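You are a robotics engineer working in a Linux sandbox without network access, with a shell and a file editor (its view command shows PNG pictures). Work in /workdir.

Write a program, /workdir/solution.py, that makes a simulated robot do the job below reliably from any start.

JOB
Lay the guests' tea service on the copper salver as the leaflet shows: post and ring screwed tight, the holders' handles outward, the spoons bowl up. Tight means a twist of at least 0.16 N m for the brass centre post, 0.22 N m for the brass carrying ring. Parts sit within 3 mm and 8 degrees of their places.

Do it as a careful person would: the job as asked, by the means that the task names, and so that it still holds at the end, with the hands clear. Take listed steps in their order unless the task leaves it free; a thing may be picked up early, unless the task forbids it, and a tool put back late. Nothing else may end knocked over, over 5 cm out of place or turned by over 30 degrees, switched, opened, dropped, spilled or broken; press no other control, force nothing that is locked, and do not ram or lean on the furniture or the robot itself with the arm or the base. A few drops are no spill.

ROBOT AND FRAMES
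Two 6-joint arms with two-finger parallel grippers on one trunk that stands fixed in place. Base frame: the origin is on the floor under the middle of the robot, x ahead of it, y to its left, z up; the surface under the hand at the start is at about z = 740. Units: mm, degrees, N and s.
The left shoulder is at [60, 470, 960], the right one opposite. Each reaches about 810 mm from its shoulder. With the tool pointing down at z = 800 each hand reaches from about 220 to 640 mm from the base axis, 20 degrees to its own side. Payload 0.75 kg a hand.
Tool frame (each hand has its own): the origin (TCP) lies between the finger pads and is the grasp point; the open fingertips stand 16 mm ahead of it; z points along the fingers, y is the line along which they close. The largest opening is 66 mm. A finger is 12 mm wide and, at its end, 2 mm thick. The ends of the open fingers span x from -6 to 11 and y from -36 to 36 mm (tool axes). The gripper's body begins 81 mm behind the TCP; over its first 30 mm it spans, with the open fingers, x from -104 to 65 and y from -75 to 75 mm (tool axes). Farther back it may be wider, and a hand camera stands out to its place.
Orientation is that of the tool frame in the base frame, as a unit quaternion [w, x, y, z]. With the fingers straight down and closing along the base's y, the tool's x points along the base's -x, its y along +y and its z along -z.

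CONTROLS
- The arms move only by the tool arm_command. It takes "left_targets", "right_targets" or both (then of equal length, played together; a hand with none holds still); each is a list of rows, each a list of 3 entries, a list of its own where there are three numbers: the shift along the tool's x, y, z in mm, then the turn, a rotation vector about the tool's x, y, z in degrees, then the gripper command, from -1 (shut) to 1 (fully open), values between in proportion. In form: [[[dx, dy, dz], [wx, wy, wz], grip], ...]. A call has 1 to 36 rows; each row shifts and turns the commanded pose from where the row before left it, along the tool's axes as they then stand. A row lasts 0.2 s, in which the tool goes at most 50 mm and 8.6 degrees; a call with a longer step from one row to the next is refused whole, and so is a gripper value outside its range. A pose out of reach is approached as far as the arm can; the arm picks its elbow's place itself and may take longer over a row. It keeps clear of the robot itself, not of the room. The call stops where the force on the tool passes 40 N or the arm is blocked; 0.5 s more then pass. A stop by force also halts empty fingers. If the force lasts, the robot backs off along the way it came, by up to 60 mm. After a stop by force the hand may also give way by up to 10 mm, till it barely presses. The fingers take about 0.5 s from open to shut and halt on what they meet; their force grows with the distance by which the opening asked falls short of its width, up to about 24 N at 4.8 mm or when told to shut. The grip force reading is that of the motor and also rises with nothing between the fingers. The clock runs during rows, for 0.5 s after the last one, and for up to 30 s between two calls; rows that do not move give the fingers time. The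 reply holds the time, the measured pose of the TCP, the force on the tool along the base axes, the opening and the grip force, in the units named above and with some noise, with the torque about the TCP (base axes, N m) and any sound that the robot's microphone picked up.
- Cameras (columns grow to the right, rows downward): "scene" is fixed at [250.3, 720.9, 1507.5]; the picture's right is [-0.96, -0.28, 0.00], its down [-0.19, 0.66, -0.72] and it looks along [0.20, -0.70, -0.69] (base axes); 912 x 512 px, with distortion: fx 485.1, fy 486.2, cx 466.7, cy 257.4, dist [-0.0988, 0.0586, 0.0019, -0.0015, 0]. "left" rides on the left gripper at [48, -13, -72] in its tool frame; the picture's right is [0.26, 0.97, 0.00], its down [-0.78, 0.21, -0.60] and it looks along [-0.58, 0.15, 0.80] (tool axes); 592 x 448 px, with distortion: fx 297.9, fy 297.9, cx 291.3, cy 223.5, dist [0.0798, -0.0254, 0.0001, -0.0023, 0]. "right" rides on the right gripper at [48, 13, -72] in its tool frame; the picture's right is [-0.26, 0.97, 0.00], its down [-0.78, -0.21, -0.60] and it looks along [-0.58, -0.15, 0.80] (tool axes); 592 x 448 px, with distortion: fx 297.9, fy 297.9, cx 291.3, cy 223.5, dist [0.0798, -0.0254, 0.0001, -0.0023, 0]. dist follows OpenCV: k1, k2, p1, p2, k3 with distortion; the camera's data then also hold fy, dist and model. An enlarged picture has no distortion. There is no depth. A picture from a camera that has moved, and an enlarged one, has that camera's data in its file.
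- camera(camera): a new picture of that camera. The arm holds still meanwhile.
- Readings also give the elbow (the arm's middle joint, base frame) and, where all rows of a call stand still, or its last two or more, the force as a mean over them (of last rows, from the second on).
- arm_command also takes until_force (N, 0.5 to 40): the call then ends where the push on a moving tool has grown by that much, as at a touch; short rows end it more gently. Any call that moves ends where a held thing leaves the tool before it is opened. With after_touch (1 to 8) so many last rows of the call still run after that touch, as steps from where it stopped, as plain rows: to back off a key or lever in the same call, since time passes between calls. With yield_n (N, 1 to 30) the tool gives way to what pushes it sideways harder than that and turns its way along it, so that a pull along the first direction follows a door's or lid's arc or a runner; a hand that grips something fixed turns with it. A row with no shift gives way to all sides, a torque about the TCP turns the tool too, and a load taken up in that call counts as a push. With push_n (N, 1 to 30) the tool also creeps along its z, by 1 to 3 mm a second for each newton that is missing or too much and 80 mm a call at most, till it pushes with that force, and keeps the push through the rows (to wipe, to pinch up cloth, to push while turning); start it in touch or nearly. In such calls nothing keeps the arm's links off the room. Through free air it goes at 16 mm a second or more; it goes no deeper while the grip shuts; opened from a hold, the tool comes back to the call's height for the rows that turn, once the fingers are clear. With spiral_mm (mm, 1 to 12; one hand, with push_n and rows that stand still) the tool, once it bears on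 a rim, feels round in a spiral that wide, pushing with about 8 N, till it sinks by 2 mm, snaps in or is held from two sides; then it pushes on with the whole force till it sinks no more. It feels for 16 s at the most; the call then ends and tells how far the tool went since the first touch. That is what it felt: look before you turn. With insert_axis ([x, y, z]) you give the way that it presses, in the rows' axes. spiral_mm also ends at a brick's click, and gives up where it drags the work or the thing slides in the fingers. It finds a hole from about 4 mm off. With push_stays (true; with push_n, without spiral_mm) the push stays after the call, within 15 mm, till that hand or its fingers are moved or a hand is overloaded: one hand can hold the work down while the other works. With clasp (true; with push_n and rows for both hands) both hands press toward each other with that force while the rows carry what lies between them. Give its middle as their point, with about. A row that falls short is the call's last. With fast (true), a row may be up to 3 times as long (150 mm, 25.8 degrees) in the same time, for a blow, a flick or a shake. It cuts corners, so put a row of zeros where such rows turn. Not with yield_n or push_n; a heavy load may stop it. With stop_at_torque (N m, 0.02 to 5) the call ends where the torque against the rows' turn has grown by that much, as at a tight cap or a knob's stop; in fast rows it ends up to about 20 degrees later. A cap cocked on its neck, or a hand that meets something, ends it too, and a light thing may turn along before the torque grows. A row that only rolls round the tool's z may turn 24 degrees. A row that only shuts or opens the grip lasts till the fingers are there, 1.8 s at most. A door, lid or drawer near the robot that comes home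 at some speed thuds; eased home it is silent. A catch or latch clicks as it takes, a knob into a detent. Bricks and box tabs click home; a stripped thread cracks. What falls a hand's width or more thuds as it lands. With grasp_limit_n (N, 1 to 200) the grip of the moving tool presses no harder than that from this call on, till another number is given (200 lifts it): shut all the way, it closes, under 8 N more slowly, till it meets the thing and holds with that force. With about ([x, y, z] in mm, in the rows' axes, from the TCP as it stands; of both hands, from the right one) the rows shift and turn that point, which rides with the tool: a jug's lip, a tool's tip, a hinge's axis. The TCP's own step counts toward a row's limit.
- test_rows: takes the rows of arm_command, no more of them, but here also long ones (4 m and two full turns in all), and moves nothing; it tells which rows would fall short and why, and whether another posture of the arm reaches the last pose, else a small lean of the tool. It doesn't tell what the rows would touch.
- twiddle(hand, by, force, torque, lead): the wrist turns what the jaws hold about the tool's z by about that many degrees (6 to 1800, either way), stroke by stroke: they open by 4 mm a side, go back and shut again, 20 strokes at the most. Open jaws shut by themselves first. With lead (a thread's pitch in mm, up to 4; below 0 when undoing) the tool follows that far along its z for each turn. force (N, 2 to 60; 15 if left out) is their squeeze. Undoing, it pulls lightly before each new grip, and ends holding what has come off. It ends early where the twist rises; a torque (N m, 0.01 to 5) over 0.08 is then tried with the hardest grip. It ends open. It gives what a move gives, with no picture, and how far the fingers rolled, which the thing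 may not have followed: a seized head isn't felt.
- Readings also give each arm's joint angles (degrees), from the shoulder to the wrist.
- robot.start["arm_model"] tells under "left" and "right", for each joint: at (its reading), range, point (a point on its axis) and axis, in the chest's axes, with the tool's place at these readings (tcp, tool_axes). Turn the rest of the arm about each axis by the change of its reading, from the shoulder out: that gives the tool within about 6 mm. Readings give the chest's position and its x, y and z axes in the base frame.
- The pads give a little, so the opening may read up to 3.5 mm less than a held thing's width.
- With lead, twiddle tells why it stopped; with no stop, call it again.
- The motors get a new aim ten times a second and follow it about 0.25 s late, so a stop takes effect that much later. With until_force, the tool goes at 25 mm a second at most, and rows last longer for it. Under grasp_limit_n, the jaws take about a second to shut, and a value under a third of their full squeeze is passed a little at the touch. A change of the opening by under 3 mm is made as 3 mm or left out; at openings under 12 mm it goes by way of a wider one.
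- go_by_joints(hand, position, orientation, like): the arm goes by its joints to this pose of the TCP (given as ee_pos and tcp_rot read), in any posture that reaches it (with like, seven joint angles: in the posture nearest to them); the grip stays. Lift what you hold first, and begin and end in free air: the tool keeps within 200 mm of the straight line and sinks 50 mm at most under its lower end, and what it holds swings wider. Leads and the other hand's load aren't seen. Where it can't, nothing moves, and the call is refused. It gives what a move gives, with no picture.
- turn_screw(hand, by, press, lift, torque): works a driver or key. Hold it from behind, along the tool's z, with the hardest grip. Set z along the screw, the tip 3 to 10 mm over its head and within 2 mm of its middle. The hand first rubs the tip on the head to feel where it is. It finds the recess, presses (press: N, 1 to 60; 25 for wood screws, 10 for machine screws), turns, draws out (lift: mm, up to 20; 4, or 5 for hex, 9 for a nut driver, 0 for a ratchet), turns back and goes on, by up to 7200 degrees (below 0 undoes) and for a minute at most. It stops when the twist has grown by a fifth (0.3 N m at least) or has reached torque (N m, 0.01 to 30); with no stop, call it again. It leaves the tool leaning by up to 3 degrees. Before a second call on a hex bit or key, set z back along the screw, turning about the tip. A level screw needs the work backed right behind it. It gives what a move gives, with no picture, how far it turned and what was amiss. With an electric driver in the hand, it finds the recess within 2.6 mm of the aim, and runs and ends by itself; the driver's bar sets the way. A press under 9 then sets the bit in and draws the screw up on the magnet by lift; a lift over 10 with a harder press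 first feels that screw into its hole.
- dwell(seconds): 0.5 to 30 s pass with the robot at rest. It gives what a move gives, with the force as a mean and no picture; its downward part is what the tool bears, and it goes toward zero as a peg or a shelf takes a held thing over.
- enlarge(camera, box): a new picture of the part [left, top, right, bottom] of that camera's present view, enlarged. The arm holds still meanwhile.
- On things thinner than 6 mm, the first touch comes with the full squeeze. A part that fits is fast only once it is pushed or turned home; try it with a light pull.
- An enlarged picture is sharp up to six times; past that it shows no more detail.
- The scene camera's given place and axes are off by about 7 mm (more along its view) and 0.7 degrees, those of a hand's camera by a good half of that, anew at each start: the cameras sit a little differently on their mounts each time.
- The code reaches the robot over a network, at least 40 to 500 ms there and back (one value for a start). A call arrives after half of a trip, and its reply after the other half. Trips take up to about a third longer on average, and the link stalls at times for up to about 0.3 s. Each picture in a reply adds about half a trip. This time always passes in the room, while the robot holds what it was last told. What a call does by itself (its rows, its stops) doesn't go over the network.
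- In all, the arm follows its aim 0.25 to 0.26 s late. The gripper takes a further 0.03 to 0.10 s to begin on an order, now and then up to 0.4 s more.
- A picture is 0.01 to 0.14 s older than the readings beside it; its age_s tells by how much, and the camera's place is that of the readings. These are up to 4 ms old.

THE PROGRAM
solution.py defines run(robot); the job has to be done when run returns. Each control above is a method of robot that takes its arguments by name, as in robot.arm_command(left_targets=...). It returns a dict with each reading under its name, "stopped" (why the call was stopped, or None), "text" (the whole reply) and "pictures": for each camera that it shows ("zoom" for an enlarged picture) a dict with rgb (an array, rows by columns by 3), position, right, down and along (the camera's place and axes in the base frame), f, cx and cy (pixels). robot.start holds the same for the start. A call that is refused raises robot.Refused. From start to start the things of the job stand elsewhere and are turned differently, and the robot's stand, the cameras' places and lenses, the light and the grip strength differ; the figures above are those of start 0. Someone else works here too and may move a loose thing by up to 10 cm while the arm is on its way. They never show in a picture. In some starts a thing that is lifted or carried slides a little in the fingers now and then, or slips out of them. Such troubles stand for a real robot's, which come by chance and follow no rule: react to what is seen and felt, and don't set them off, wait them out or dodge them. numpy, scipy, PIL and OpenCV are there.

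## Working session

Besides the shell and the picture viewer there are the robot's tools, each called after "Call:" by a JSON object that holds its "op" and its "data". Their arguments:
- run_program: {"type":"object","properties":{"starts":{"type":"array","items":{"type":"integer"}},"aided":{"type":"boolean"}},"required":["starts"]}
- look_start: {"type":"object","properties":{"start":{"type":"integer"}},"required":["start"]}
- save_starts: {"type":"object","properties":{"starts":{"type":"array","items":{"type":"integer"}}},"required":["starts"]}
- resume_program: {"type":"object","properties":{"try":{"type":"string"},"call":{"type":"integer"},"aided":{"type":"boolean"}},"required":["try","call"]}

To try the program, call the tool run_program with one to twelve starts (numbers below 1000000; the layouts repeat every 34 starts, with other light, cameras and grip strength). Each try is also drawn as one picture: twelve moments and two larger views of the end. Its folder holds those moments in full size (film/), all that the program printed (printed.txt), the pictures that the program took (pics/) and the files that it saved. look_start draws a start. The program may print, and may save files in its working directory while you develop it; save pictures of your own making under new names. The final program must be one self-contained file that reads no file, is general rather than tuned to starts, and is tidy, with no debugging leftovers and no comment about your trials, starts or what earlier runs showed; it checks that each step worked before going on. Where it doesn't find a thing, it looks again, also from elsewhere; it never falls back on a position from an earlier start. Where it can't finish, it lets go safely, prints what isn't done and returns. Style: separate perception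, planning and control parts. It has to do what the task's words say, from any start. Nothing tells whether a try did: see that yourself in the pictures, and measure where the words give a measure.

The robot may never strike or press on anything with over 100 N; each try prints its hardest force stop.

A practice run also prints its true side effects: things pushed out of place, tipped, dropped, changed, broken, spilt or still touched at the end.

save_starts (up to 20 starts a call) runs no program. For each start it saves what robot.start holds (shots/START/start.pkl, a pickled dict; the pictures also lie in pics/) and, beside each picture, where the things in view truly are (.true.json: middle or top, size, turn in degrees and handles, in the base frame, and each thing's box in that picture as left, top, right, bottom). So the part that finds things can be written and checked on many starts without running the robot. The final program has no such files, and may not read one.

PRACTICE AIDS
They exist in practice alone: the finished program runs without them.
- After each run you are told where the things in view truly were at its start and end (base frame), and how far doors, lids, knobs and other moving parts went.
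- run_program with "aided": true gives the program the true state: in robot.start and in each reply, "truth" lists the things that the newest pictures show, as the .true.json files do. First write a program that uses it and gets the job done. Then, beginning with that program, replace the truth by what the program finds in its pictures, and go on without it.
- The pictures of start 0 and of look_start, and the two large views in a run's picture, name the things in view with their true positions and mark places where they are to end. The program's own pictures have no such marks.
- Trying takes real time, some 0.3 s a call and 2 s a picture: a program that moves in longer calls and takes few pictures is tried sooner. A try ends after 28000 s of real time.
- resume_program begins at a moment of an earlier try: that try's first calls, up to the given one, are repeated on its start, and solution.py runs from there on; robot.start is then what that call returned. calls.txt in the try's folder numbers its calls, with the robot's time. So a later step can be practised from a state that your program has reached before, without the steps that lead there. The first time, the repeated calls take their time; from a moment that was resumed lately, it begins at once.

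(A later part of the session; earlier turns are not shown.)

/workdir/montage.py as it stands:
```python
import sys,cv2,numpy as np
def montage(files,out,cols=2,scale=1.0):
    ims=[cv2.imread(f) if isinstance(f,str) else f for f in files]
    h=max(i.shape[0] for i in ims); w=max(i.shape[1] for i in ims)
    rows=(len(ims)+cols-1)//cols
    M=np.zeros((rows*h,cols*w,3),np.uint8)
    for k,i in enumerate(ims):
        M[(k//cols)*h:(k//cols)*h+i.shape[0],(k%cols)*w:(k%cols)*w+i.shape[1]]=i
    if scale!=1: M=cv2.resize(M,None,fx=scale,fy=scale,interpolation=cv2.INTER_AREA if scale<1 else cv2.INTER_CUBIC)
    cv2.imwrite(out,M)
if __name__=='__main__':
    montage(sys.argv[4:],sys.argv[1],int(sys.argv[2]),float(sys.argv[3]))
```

Call:
{"op": "run_program", "data": {"starts": [2,5,16], "aided": true}}

```text
start 2: the program ran to its end; ended at 269 s after 160 calls; force stops 0; side effects: none; picture: runs/005_start2/film.png
truly, at the start (base frame, mm): copper service salver middle [385.0, 120.0, 774.0], turned -90.0 degrees; copper sugar dish middle [253.0, -77.0, 769.0], turned -4.0 degrees; copper glass holder middle [266.0, 327.0, 774.0], turned 90.0 degrees; blue-rimmed tea glass middle [226.0, 560.0, 765.0], turned -168.0 degrees; copper glass lid middle [246.0, -224.0, 770.0], turned -69.0 degrees; guest spoon middle [527.0, -15.0, 804.0], turned -90.0 degrees; copper glass holder middle [352.0, 327.0, 774.0], turned 90.0 degrees; blue-rimmed tea glass middle [352.0, 435.0, 795.0], turned -90.0 degrees; copper glass lid middle [356.0, -266.0, 761.0], turned 2.0 degrees; guest spoon middle [527.0, -57.0, 804.0], turned -90.0 degrees; copper glass holder middle [438.0, 327.0, 774.0], turned 90.0 degrees; blue-rimmed tea glass middle [438.0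, 435.0, 795.0], turned -90.0 degrees; copper glass lid middle [347.0, -193.0, 770.0], turned -88.0 degrees; guest spoon middle [527.0, -99.0, 804.0], turned -90.0 degrees; copper glass holder middle [524.0, 327.0, 774.0], turned 90.0 degrees; blue-rimmed tea glass middle [524.0, 435.0, 795.0], turned -90.0 degrees
truly, at the end (base frame, mm): copper service salver middle [385.0, 120.0, 774.0], turned -90.0 degrees; copper sugar dish middle [253.0, -77.0, 769.0], turned -4.0 degrees; copper glass holder middle [266.0, 327.0, 774.0], turned 90.0 degrees; blue-rimmed tea glass middle [226.0, 560.0, 765.0], turned -168.0 degrees; copper glass lid middle [246.0, -224.0, 770.0], turned -69.0 degrees; guest spoon middle [527.0, -15.0, 804.0], turned -90.0 degrees; copper glass holder middle [352.0, 327.0, 774.0], turned 90.0 degrees; blue-rimmed tea glass middle [352.0, 435.0, 795.0], turned -90.0 degrees; copper glass lid middle [356.0, -266.0, 761.0], turned 2.0 degrees; guest spoon middle [527.0, -57.0, 804.0], turned -90.0 degrees; copper glass holder middle [438.0, 327.0, 774.0], turned 90.0 degrees; blue-rimmed tea glass middle [438.0, 435.0, 795.0], turned -90.0 degrees; copper glass lid middle [347.0, -193.0, 770.0], turned -88.0 degrees; guest spoon middle [527.0, -99.0, 804.0], turned -90.0 degrees; copper glass holder middle [524.0, 327.0, 774.0], turned 90.0 degrees; blue-rimmed tea glass middle [524.0, 435.0, 795.0], turned -90.0 degrees
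0.03, 0.0] gap 65.9 0.1 
 205.7 [364.3, -140.7, 935.8] err [ 2.  -0.  -8.8] dq [ 0.05  1.27 -0.33 -0.7  -0.04  0.58] F [5.3, 5.8, -0.2] [-0.11, 0.08, -0.03] gap 65.9 0.0 
 211.8 [295.7, 29.1, 993.0] err [  3.3   0.2 -13.3] dq [-0.06  1.52 -0.36 -0.91  0.39 -0.04] F [3.0, 6.7, -0.2] [-0.17, 0.0, 0.01] gap 65.9 0.0 
 217.6 [319.2, -227.5, 939.0] err [ 2.9  0.7 -3.1] dq [-0.05  0.73 -0.24 -0.4  -0.28  0.12] F [3.9, 4.0, -2.1] [0.09, -0.13, 0.0] gap 65.9 0.0 
 223.1 [299.1, -14.2, 1020.2] err [ 1.8 -4.4 -3.6] dq [-0.18 -0.21  0.8  -0.78 -0.05 -0.06] F [-2.5, -5.0, -0.6] [0.06, 0.01, 0.01] gap 65.9 0.1 
 230.9 [422.1, -82.9, 947.3] err [ 0.  -2.7 -0.9] dq [ 0.04 -0.22  0.32 -0.91  0.02  0.51] F [-4.2, -5.1, -0.5] [0.06, -0.12, 0.01] gap 65.9 0.0 
 233.8 [396.8, -118.6, 963.3] err [ 1.7 -2.  -2.1] dq [-0.12 -0.06  0.4  -0.5  -0.44 -0.16] F [-4.6, -5.4, -0.5] [0.11, -0.06, 0.02] gap 65.9 0.0 
 236.4 [240.5, -54.3, 974.5] err [  2.3   1.1 -10.2] dq [ 0.06  1.51 -0.35 -0.6   0.14 -0.32] F [2.0, 7.8, 0.2] [-0.04, 0.04, -0.03] gap 65.9 0.1 
 240.3 [357.0, 70.2, 968.4] err [-0.3 -2.2 -3.5] dq [ 0.06 -0.    0.53 -0.26  0.14 -0.55] F [-3.7, -7.1, -0.1] [-0.09, 0.09, 0.02] gap 65.9 0.1 
 247.1 [443.1, -132.8, 968.7] err [  2.5  -0.2 -10.8] dq [ 0.03  1.59 -0.61 -0.59  0.25  0.18] F [4.8, 3.7, -1.3] [0.11, -0.03, 0.0] gap 65.9 0.1 
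 248.3 [430.7, -231.0, 934.1] err [ 2.7  0.5 -4.5] dq [ 0.14  1.08 -0.89 -1.1   0.5   0.73] F [4.9, 2.9, -0.2] [-0.05, -0.01, 0.03] gap 65.9 0.0 
 254.8 [316.4, 30.8, 954.2] err [ 1.7 -2.4 -2.6] dq [-0.07  0.2   0.11 -0.52  0.34 -0.26] F [-2.9, -7.2, -2.0] [0.15, -0.05, 0.0] gap 65.9 0.1 
 255.9 [330.7, 34.9, 959.0] err [  0.9  -0.1 -14.1] dq [ 0.04  1.72 -0.63 -0.56  0.85  0.04] F [3.9, 7.3, -0.1] [-0.09, 0.05, 0.02] gap 65.9 0.0 
 257.2 [313.2, 83.8, 939.4] err [ 2.3 -3.6 -2.5] dq [-0.17 -0.11  0.58 -0.62  0.12  0.5 ] F [-2.6, -7.1, -1.4] [0.13, 0.01, -0.01] gap 65.9 0.1 
 258.5 [311.9, -0.1, 939.0] err [  2.6  -0.1 -12.4] dq [-0.14  1.59 -0.46 -0.5   0.25 -0.14] F [2.5, 6.3, -0.6] [-0.08, 0.08, -0.01] gap 65.9 0.0 
 259.8 [320.2, 82.4, 965.7] err [ 2.4 -3.1 -4.2] dq [-0.21  0.04  0.48 -0.53 -0.11  0.22] F [-3.6, -6.0, -0.7] [0.1, -0.07, 0.02] gap 65.9 0.0 
 263.2 [260.4, -35.0, 939.5] err [  2.8   1.  -12.2] dq [ 0.08  1.75 -0.52 -0.9  -0.13  0.36] F [3.1, 7.1, -0.5] [0.11, -0.1, 0.02] gap 65.9 0.1 
 264.7 [247.0, 8.0, 962.9] err [ 3.1 -2.4 -3.8] dq [-0.15  0.06  0.64 -0.8  -0.4  -0.24] F [-2.8, -7.4, -1.9] [0.11, -0.13, 0.02] gap 65.9 0.2

start 5: the program ran to its end; ended at 309 s after 162 calls; force stops 0; side effects: none; picture: runs/005_start5/film.png
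truly, at the start (base frame, mm): copper service salver middle [385.0, 70.0, 774.0], turned -90.0 degrees; copper sugar dish middle [283.0, -135.0, 769.0], turned -90.0 degrees; copper glass holder middle [266.0, 277.0, 774.0], turned 90.0 degrees; blue-rimmed tea glass middle [229.0, 515.0, 765.0], turned -153.0 degrees; copper glass lid middle [266.0, -248.0, 770.0], turned -90.0 degrees; guest spoon middle [527.0, -65.0, 804.0], turned -90.0 degrees; copper glass holder middle [352.0, 277.0, 774.0], turned 90.0 degrees; blue-rimmed tea glass middle [352.0, 385.0, 795.0], turned -90.0 degrees; copper glass lid middle [352.0, -248.0, 770.0], turned -90.0 degrees; guest spoon middle [527.0, -107.0, 804.0], turned -90.0 degrees; copper glass holder middle [438.0, 277.0, 774.0], turned 90.0 degrees; blue-rimmed tea glass middle [438.0, 385.0, 795.0], turned -90.0 degrees; copper glass lid middle [438.0, -248.0, 770.0], turned -90.0 degrees; guest spoon middle [527.0, -149.0, 804.0], turned -90.0 degrees; copper glass holder middle [524.0, 277.0, 774.0], turned 90.0 degrees; blue-rimmed tea glass middle [524.0, 385.0, 795.0], turned -90.0 degrees
truly, at the end (base frame, mm): copper service salver middle [385.0, 70.0, 774.0], turned -90.0 degrees; copper sugar dish middle [283.0, -135.0, 769.0], turned -90.0 degrees; copper glass holder middle [266.0, 277.0, 774.0], turned 90.0 degrees; blue-rimmed tea glass middle [229.0, 515.0, 765.0], turned -153.0 degrees; copper glass lid middle [266.0, -248.0, 770.0], turned -90.0 degrees; guest spoon middle [527.0, -65.0, 804.0], turned -90.0 degrees; copper glass holder middle [352.0, 277.0, 774.0], turned 90.0 degrees; blue-rimmed tea glass middle [352.0, 385.0, 795.0], turned -90.0 degrees; copper glass lid middle [352.0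, -248.0, 770.0], turned -90.0 degrees; guest spoon middle [527.0, -107.0, 804.0], turned -90.0 degrees; copper glass holder middle [438.0, 277.0, 774.0], turned 90.0 degrees; blue-rimmed tea glass middle [438.0, 385.0, 795.0], turned -90.0 degrees; copper glass lid middle [438.0, -248.0, 770.0], turned -90.0 degrees; guest spoon middle [527.0, -149.0, 804.0], turned -90.0 degrees; copper glass holder middle [524.0, 277.0, 774.0], turned 90.0 degrees; blue-rimmed tea glass middle [524.0, 385.0, 795.0], turned -90.0 degrees
.06, 0.07, -0.03] gap 66.0 0.1 
 225.0 [314.5, -152.6, 948.3] err [ 1.9  1.  -7.5] dq [ 0.11  1.3  -0.41 -0.5  -0.09  0.65] F [4.6, 5.3, -0.2] [0.06, -0.13, 0.0] gap 66.0 0.0 
 227.4 [357.9, -277.0, 943.3] err [ 0.8  0.1 -3.5] dq [ 0.33  0.71 -0.2  -0.85  0.02  1.02] F [3.9, 2.3, -1.2] [-0.11, 0.08, 0.02] gap 66.0 0.0 
 232.6 [246.3, -8.1, 968.3] err [ 0.4 -2.  -3.2] dq [ 0.08  0.07  0.56 -0.53 -0.15  0.16] F [-1.9, -5.5, -1.8] [0.17, -0.01, 0.02] gap 66.0 0.0 
 238.0 [393.2, -166.9, 932.1] err [2.5 0.8 1.9] dq [ 0.07  0.09 -0.58 -0.4   0.19  0.52] F [0.3, 0.2, 1.7] [-0.07, -0.03, -0.01] gap 66.0 0.3 
 244.1 [325.4, 4.6, 935.7] err [ 0.7 -2.6 -3.3] dq [-0.05  0.42 -0.22 -0.35  0.78 -0.13] F [-2.3, -5.6, -1.1] [-0.08, 0.12, -0.05] gap 66.0 0.2 
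 249.9 [356.7, -190.0, 937.6] err [ 1.2  1.6 -7. ] dq [ 0.4   1.35 -0.56 -0.6   0.21  0.7 ] F [4.0, 4.6, -1.3] [0.02, -0.11, 0.0] gap 66.0 0.0 
 256.4 [294.1, -17.9, 995.3] err [  2.    0.2 -11. ] dq [-0.12  1.39 -0.43 -0.38  0.66 -0.06] F [2.5, 6.5, 0.6] [-0.12, 0.14, -0.1] gap 66.0 0.1 
 262.5 [306.9, -274.2, 940.3] err [ 1.9  1.3 -1.8] dq [ 0.27  0.73 -0.37 -0.66 -0.15  0.75] F [4.2, 3.4, -1.3] [0.07, -0.14, -0.01] gap 66.0 0.1 
 268.3 [297.5, -58.4, 1019.6] err [-0.3 -3.8 -4.2] dq [ 0.05 -0.11  0.71 -0.85  0.12  0.3 ] F [-2.1, -4.6, -0.1] [-0.05, 0.01, -0.01] gap 66.0 0.0 
 276.4 [416.5, -135.3, 947.2] err [-1.5 -1.2 -1. ] dq [ 0.2  -0.23  0.36 -0.57 -0.06  0.28] F [-4.6, -3.1, -1.0] [0.02, -0.17, -0.03] gap 66.0 0.0 
 279.8 [388.4, -169.3, 964.9] err [ 0.2 -1.3 -0.5] dq [-0.02 -0.09  0.19 -0.3  -0.1   0.07] F [-4.8, -3.9, -1.1] [0.17, -0.09, 0.03] gap 66.0 0.0 
 282.8 [237.3, -95.9, 975.4] err [ 2.4  1.9 -9.3] dq [ 0.07  1.65 -0.53 -0.5   0.08 -0.16] F [2.5, 5.7, 0.0] [0.11, -0.1, 0.03] gap 66.0 0.1 
 287.1 [358.3, 22.7, 967.5] err [-1.3 -1.8 -4.4] dq [ 0.17  0.16  0.34 -0.33  0.31 -0.55] F [-3.3, -6.1, -0.7] [-0.17, 0.03, 0.0] gap 66.0 0.0 
 294.1 [434.6, -185.5, 969.7] err [ 1.8  1.2 -9.8] dq [ 0.16  1.39 -0.22 -0.42 -0.18  0.29] F [6.8, 3.3, -0.7] [0.08, -0.13, -0.02] gap 66.0 0.0 
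 295.9 [416.0, -283.1, 934.2] err [ 0.2  0.3 -4.4] dq [ 0.19  0.82 -0.36 -0.83  0.32  0.37] F [4.8, 1.5, 0.1] [-0.03, 0.1, 0.09] gap 66.0 0.1 
 302.9 [320.8, -17.1, 953.7] err [ 0.8 -1.7 -3.1] dq [-0.07  0.25  0.06 -0.23  0.21 -0.25] F [-2.7, -5.9, -2.2] [0.14, 0.0, 0.01] gap 66.0 0.0 
 304.3 [333.3, -12.2, 960.5] err [  0.9   0.3 -12.6] dq [ 0.07  1.78 -0.76 -0.46  0.84  0.08] F [3.5, 6.6, -0.2] [-0.06, 0.09, -0.04] gap 66.0 0.1

start 16: the program ran to its end; ended at 315 s after 162 calls; force stops 0; side effects: none; picture: runs/005_start16/film.png
truly, at the start (base frame, mm): copper service salver middle [385.0, 170.0, 774.0], turned -90.0 degrees; copper sugar dish middle [236.0, -56.0, 769.0], turned -173.0 degrees; copper glass holder middle [266.0, 377.0, 774.0], turned 90.0 degrees; blue-rimmed tea glass middle [280.0, 615.0, 765.0], turned 175.0 degrees; copper glass lid middle [251.0, -165.0, 770.0], turned -19.0 degrees; guest spoon middle [527.0, 35.0, 804.0], turned -90.0 degrees; copper glass holder middle [352.0, 377.0, 774.0], turned 90.0 degrees; blue-rimmed tea glass middle [352.0, 485.0, 795.0], turned -90.0 degrees; copper glass lid middle [344.0, -241.0, 758.0], turned 71.0 degrees; guest spoon middle [527.0, -7.0, 804.0], turned -90.0 degrees; copper glass holder middle [438.0, 377.0, 774.0], turned 90.0 degrees; blue-rimmed tea glass middle [438.0, 485.0, 795.0], turned -90.0 degrees; copper glass lid middle [438.0, -148.0, 770.0], turned -90.0 degrees; guest spoon middle [527.0, -49.0, 804.0], turned -90.0 degrees; copper glass holder middle [524.0, 377.0, 774.0], turned 90.0 degrees; blue-rimmed tea glass middle [524.0, 485.0, 795.0], turned -90.0 degrees
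truly, at the end (base frame, mm): copper service salver middle [385.0, 170.0, 774.0], turned -90.0 degrees; copper sugar dish middle [236.0, -56.0, 769.0], turned -173.0 degrees; copper glass holder middle [266.0, 377.0, 774.0], turned 90.0 degrees; blue-rimmed tea glass middle [280.0, 615.0, 765.0], turned 175.0 degrees; copper glass lid middle [251.0, -165.0, 770.0], turned -19.0 degrees; guest spoon middle [527.0, 35.0, 804.0], turned -90.0 degrees; copper glass holder middle [352.0, 377.0, 774.0], turned 90.0 degrees; blue-rimmed tea glass middle [352.0, 485.0, 795.0], turned -90.0 degrees; copper glass lid middle [344.0, -241.0, 758.0], turned 71.0 degrees; guest spoon middle [527.0, -7.0, 804.0], turned -90.0 degrees; copper glass holder middle [438.0, 377.0, 774.0], turned 90.0 degrees; blue-rimmed tea glass middle [438.0, 485.0, 795.0], turned -90.0 degrees; copper glass lid middle [438.0, -148.0, 770.0], turned -90.0 degrees; guest spoon middle [527.0, -49.0, 804.0], turned -90.0 degrees; copper glass holder middle [524.0, 377.0, 774.0], turned 90.0 degrees; blue-rimmed tea glass middle [524.0, 485.0, 795.0], turned -90.0 degrees
[0.12, -0.13, -0.01] gap 66.0 0.0 
 237.8 [380.4, -176.8, 942.0] err [ 1.8  1.1 -4.8] dq [ 0.26  1.   -0.47 -0.77  0.04  0.53] F [5.1, 5.1, -0.6] [-0.15, 0.07, 0.02] gap 66.0 0.0 
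 242.9 [237.5, 81.1, 969.2] err [ 0.3 -1.2 -2.3] dq [ 0.11 -0.01  0.54 -0.56 -0.11 -0.09] F [-2.3, -9.4, -2.1] [0.13, 0.02, -0.01] gap 66.0 0.0 
 248.4 [404.4, -62.9, 931.8] err [2.4 1.5 1.6] dq [ 0.13  0.3  -0.74 -0.6   0.04  0.68] F [2.6, 2.4, 1.6] [-0.08, 0.0, 0.03] gap 66.0 0.0 
 249.7 [370.6, -87.7, 936.5] err [ 2.5  1.9 -8.1] dq [ 0.11  1.64 -1.04 -0.5   0.4   0.01] F [5.0, 7.6, 0.0] [-0.08, 0.04, 0.03] gap 66.0 0.1 
 256.2 [295.2, 77.8, 992.8] err [  2.5   1.4 -13.5] dq [ 0.04  1.52 -0.28 -1.16  0.08  0.64] F [3.7, 8.1, 0.0] [-0.1, 0.06, -0.02] gap 66.0 0.0 
 262.3 [327.9, -177.4, 939.3] err [ 1.7  2.6 -2.8] dq [ 0.26  0.81 -0.49 -0.43 -0.38  0.45] F [3.9, 5.0, -1.2] [0.1, -0.16, 0.03] gap 66.0 0.1 
 268.4 [298.0, 33.7, 1021.6] err [ 0.8 -1.9 -2.2] dq [-0.01 -0.03  0.21 -0.83  0.38  0.31] F [-0.8, -2.7, -0.4] [-0.13, 0.08, -0.05] gap 66.0 0.0 
 276.5 [425.0, -28.0, 947.2] err [-0.4 -1.3 -1. ] dq [ 0.13 -0.14  0.41 -0.67 -0.27  0.68] F [-4.5, -4.4, -0.1] [0.15, -0.08, 0.0] gap 66.0 0.1 
 279.8 [402.0, -66.1, 965.1] err [ 1.  -1.  -0.3] dq [-0.1  -0.26  0.48 -0.3  -0.42 -0.15] F [-6.1, -7.6, -2.2] [0.13, -0.09, -0.02] gap 66.0 0.0 
 282.9 [243.3, -10.2, 974.0] err [  1.9   1.7 -10.7] dq [ 0.1   1.8  -0.95 -0.6   0.55 -0.01] F [3.7, 9.4, 2.0] [-0.1, 0.1, 0.01] gap 66.0 0.0 
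 287.3 [355.8, 120.6, 969.6] err [ 0.4  0.  -2.3] dq [ 0.14  0.82 -1.28 -0.63  1.08 -0.1 ] F [-5.6, -11.7, -3.6] [0.14, 0.0, 0.03] gap 66.0 0.0 
 294.4 [439.6, -178.4, 932.6] err [ 1.1  0.9 -6. ] dq [ 0.15  0.93 -0.3  -0.61 -0.07  0.68] F [6.4, 4.1, 0.0] [-0.08, 0.1, 0.09] gap 66.0 0.1 
 301.3 [311.6, 81.2, 954.4] err [ 1.3 -0.5 -2.4] dq [ 0.08  0.15  0.11 -0.58 -0.18 -0.18] F [-3.8, -7.9, -1.2] [-0.01, 0.04, -0.02] gap 66.0 0.1 
 302.8 [329.7, 84.3, 958.0] err [  2.1   1.6 -15.1] dq [ 0.06  2.19 -1.34 -0.67  0.87  0.29] F [3.8, 10.5, 0.5] [-0.05, 0.08, 0.02] gap 66.0 0.0 
 304.5 [310.5, 132.4, 938.8] err [ 1.1 -1.4 -3.1] dq [-0.03  0.15  0.27 -0.61  0.1   0.66] F [-4.0, -10.5, -1.3] [0.17, -0.02, -0.01] gap 66.0 0.1 
 306.2 [309.4, 47.9, 939.4] err [  2.4   1.4 -12. ] dq [ 0.07  1.81 -0.98 -0.86  0.6   0.16] F [2.6, 7.9, -0.3] [-0.1, 0.08, -0.05] gap 66.0 0.0 
 310.1 [234.6, -23.0, 961.3] err [  2.7  -0.8 -14.7] dq [-0.    1.6   0.23 -0.8  -0.23  0.67] F [0.7, 0.5, -3.4] [0.09, -0.07, 0.01] gap 66.0 0.1
```

```bash
cd /workdir; ls runs; d=$(ls -d runs/* | tail -1); head -30 $d/printed.txt | cut -c1-200
```

```text
003_start2
004_start2
005_start16
005_start2
005_start5
[385.  70. 774.]
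 15.3 [419.4, 208.0, 935.2] err [-3.7  1.9  1.2] dq [ 0.06 -0.91  0.98 -0.37 -0.22 -0.31] F [-3.4, 3.1, -0.4] [0.05, 0.16, 0.03] gap 66.0 0.1 
 18.0 [426.7, 225.3, 982.7] err [-3.2  0.2  1.4] dq [ 0.   -0.97  1.15 -0.4  -0.68  0.32] F [-4.7, 3.3, -1.1] [-0.11, -0.06, -0.02] gap 66.0 0.1 
 22.5 [245.0, 15.9, 937.7] err [0.1 1.7 2.7] dq [ 0.02 -0.55  0.47  0.2  -0.02  0.01] F [-2.3, 6.0, -0.5] [-0.06, 0.03, 0.0] gap 66.0 0.0 
 24.7 [262.7, 214.8, 971.8] err [-0.7 -0.9 -1.9] dq [-0.26  0.31  0.04  0.1  -0.15 -0.3 ] F [2.9, -3.5, 0.7] [0.1, 0.05, 0.01] gap 66.0 0.0 
 28.5 [320.8, 33.1, 980.0] err [-1.8  3.8  2.4] dq [ 0.07 -0.9   0.93 -0.12  0.02  0.06] F [-3.5, 5.0, -2.0] [0.09, 0.07, 0.02] gap 66.0 0.1 
 34.6 [391.1, 275.3, 964.9] err [ 0.2 -1.6 -3.8] dq [-0.04  0.6  -0.06 -0.3  -0.24  0.11] F [4.8, -3.3, -0.6] [-0.04, -0.16, 0.01] gap 66.0 0.0 
 41.4 [357.4, 77.2, 1035.4] err [-2.4  4.1 -0.5] dq [ 0.13 -0.71  0.97 -0.29  0.08  0.31] F [-2.5, 4.0, -0.8] [0.11, 0.0, -0.01] gap 66.0 0.1 
 45.5 [258.8, 110.6, 943.8] err [ 1.8 -0.9  5.5] dq [ 0.11 -0.89  0.23  0.1  -0.64 -0.44] F [-0.1, -0.2, 1.5] [-0.09, -0.12, -0.01] gap 66.0 0.1 
 49.1 [353.7, 207.6, 932.5] err [-1.3 -1.2 -4.6] dq [-0.18  0.39  0.39 -0.1  -0.58 -0.28] F [4.1, -4.6, -1.0] [0.11, 0.08, 0.02] gap 66.0 0.1 
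 51.4 [306.2, 257.0, 978.6] err [-0.7 -2.1 -3. ] dq [-0.3   0.12  0.44 -0.2  -0.86  0.17] F [3.8, -2.5, -1.5] [-0.14, -0.09, 0.02] gap 66.0 0.1 
 55.8 [311.6, 55.9, 936.4] err [-1.4  2.9  2.6] dq [ 0.05 -0.8   0.86 -0.21 -0.15  0.24] F [-2.3, 3.8, 0.3] [0.09, 0.08, 0.02] gap 66.0 0.0 
 61.6 [399.8, 226.9, 927.0] err [-1.5 -2.1 -5.3] dq [-0.27  0.48  0.32 -0.1  -0.5  -0.4 ] F [5.7, -3.8, -1.3] [-0.03, -0.08, 0.01] gap 66.0 0.1 
 66.7 [231.9, 54.7, 963.6] err [-0.3  3.4 -9.9] dq [ 0.01  0.68  0.83  0.24 -0.13  0.03] F [1.6, -2.8, -2.6] [0.1, 0.09, 0.04] gap 66.0 0.1 
 68.3 [260.5, -27.1, 984.0] err [-1.3  2.2  2.3] dq [-0.31 -1.13  1.67  0.7  -0.94  0.19] F [-3.0, 7.7, -1.4] [-0.02, -0.08, 0.0] gap 66.0 0.0 
 74.3 [386.4, 275.9, 939.0] err [-1.2 -1.7 -3.1] dq [-0.01  0.51  0.09 -0.91  0.03  0.56] F [4.1, -1.8, -0.8] [0.05, 0.09, -0.09] gap 66.0 0.1 
 80.4 [232.5, -1.2, 1008.5] err [-1.5  2.3  1.4] dq [-0.24 -0.82  1.11  0.42 -0.56 -0.14] F [-2.3, 6.0, -1.6] [-0.12, -0.01, -0.04] gap 66.0 0.0 
 82.4 [305.9, 54.2, 980.1] err [-1.6 -0.2 -5. ] dq [-0.23  0.52  0.07  0.06  0.16 -0.32] F [2.9, -5.5, -0.2] [0.07, 0.1, 0.06] gap 66.0 0.0 
 84.0 [311.3, 47.1, 1005.9] err [-3.   2.3  2.4] dq [-0.23 -1.17  1.32  0.22 -0.85  0.25] F [-2.8, 5.4, -1.6] [-0.04, -0.05, -0.01] gap 66.0 0.0 
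 89.7 [308.6, 178.8, 938.8] err [-0.1 -1.5 -3.7] dq [-0.15  0.48  0.05  0.   -0.43 -0.37] F [3.6, -3.9, 0.0] [0.0, -0.1, -0.03] gap 66.0 0.1 
 94.4 [264.8, -6.1, 951.9] err [0.8 2.2 2.6] dq [ 0.1  -0.7   0.68  0.2  -0.28  0.18] F [-2.2, 6.6, -0.8] [-0.06, 0.0, 0.02] gap 66.0 0.0 
 96.5 [231.8, 38.7, 958.7] err [ 0.7 -0.7 -5. ] dq [-0.13  0.87 -0.35  0.45  0.36 -0.61] F [2.4, -5.0, -0.3] [0.03, 0.04, 0.01] gap 66.0 0.1 
 98.8 [345.4, -10.4, 1031.8] err [-1.8  2.9  1.7] dq [-0.14 -1.04  1.51  0.53 -0.88 -0.43] F [-3.0, 5.2, -1.5] [-0.13, -0.06, -0.01] gap 66.0 0.2 
 103.3 [235.3, 131.3, 963.1] err [ 0.8  0.6 -4.6] dq [-0.02  0.23  0.55  0.3  -0.78 -0.35] F [1.4, -3.8, -1.6] [-0.1, -0.05, -0.03] gap 66.0 0.2 
 106.2 [248.4, 43.2, 940.7] err [-0.8  3.8  0.7] dq [ 0.01 -0.86  1.16  0.3  -0.43  0.09] F [-2.1, 5.3, 0.4] [0.13, 0.07, -0.01] gap 66.0 0.1 
 108.3 [322.8, 31.1, 951.1] err [-1.5  2.5  1.7] dq [-0.14 -0.71  0.9   0.24 -0.39  0.19] F [-3.2, 5.4, -0.4] [-0.1, -0.12, -0.03] gap 66.0 0.1 
 109.8 [338.5, 7.2, 975.9] err [-1.7  0.8  2.1] dq [-0.15 -1.39  2.01  0.1  -1.43  0.11] F [-4.4, 8.2, -2.5] [-0.07, -0.1, -0.02] gap 66.0 0.1 
 111.4 [369.3, 4.4, 948.9] err [ -2.6  -0.4 -10.1] dq [-0.29  0.89  0.23  0.05 -0.04  0.08] F [5.4, -8.6, 0.3] [0.0, 0.06, 0.02] gap 66.0 0.0 
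 116.3 [251.0, 273.6, 988.2] err [-0.5 -0.7 -1.2] dq [-0.07 -0.2   0.37 -0.1  -0.67 -0.28] F [2.0, -3.7, 0.3] [-0.04, -0.05, -0.01] gap 66.0 0.0 
 121.6 [324.1, 91.8, 972.4] err [-1.8  4.   0.8] dq [ 0.1  -0.8   1.03 -0.1  -0.31 -0.08] F [-2.5, 3.2, 0.6] [0.13, 0.07, -0.01] gap 66.0 0.1 
```

```bash
cd /workdir; python3 montage.py v/m.png 2 1 $(ls runs/005_start2/pics/*zoom*.png | sed -n '2,9p')
```

```text
(no output)
```

View /workdir/v/m.png

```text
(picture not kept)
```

```bash
cd /workdir; python3 montage.py v/m.png 3 1 $(ls runs/005_start2/pics/*zoom*.png | sed -n '12,17p;50,52p')
```

```text
(no output)
```

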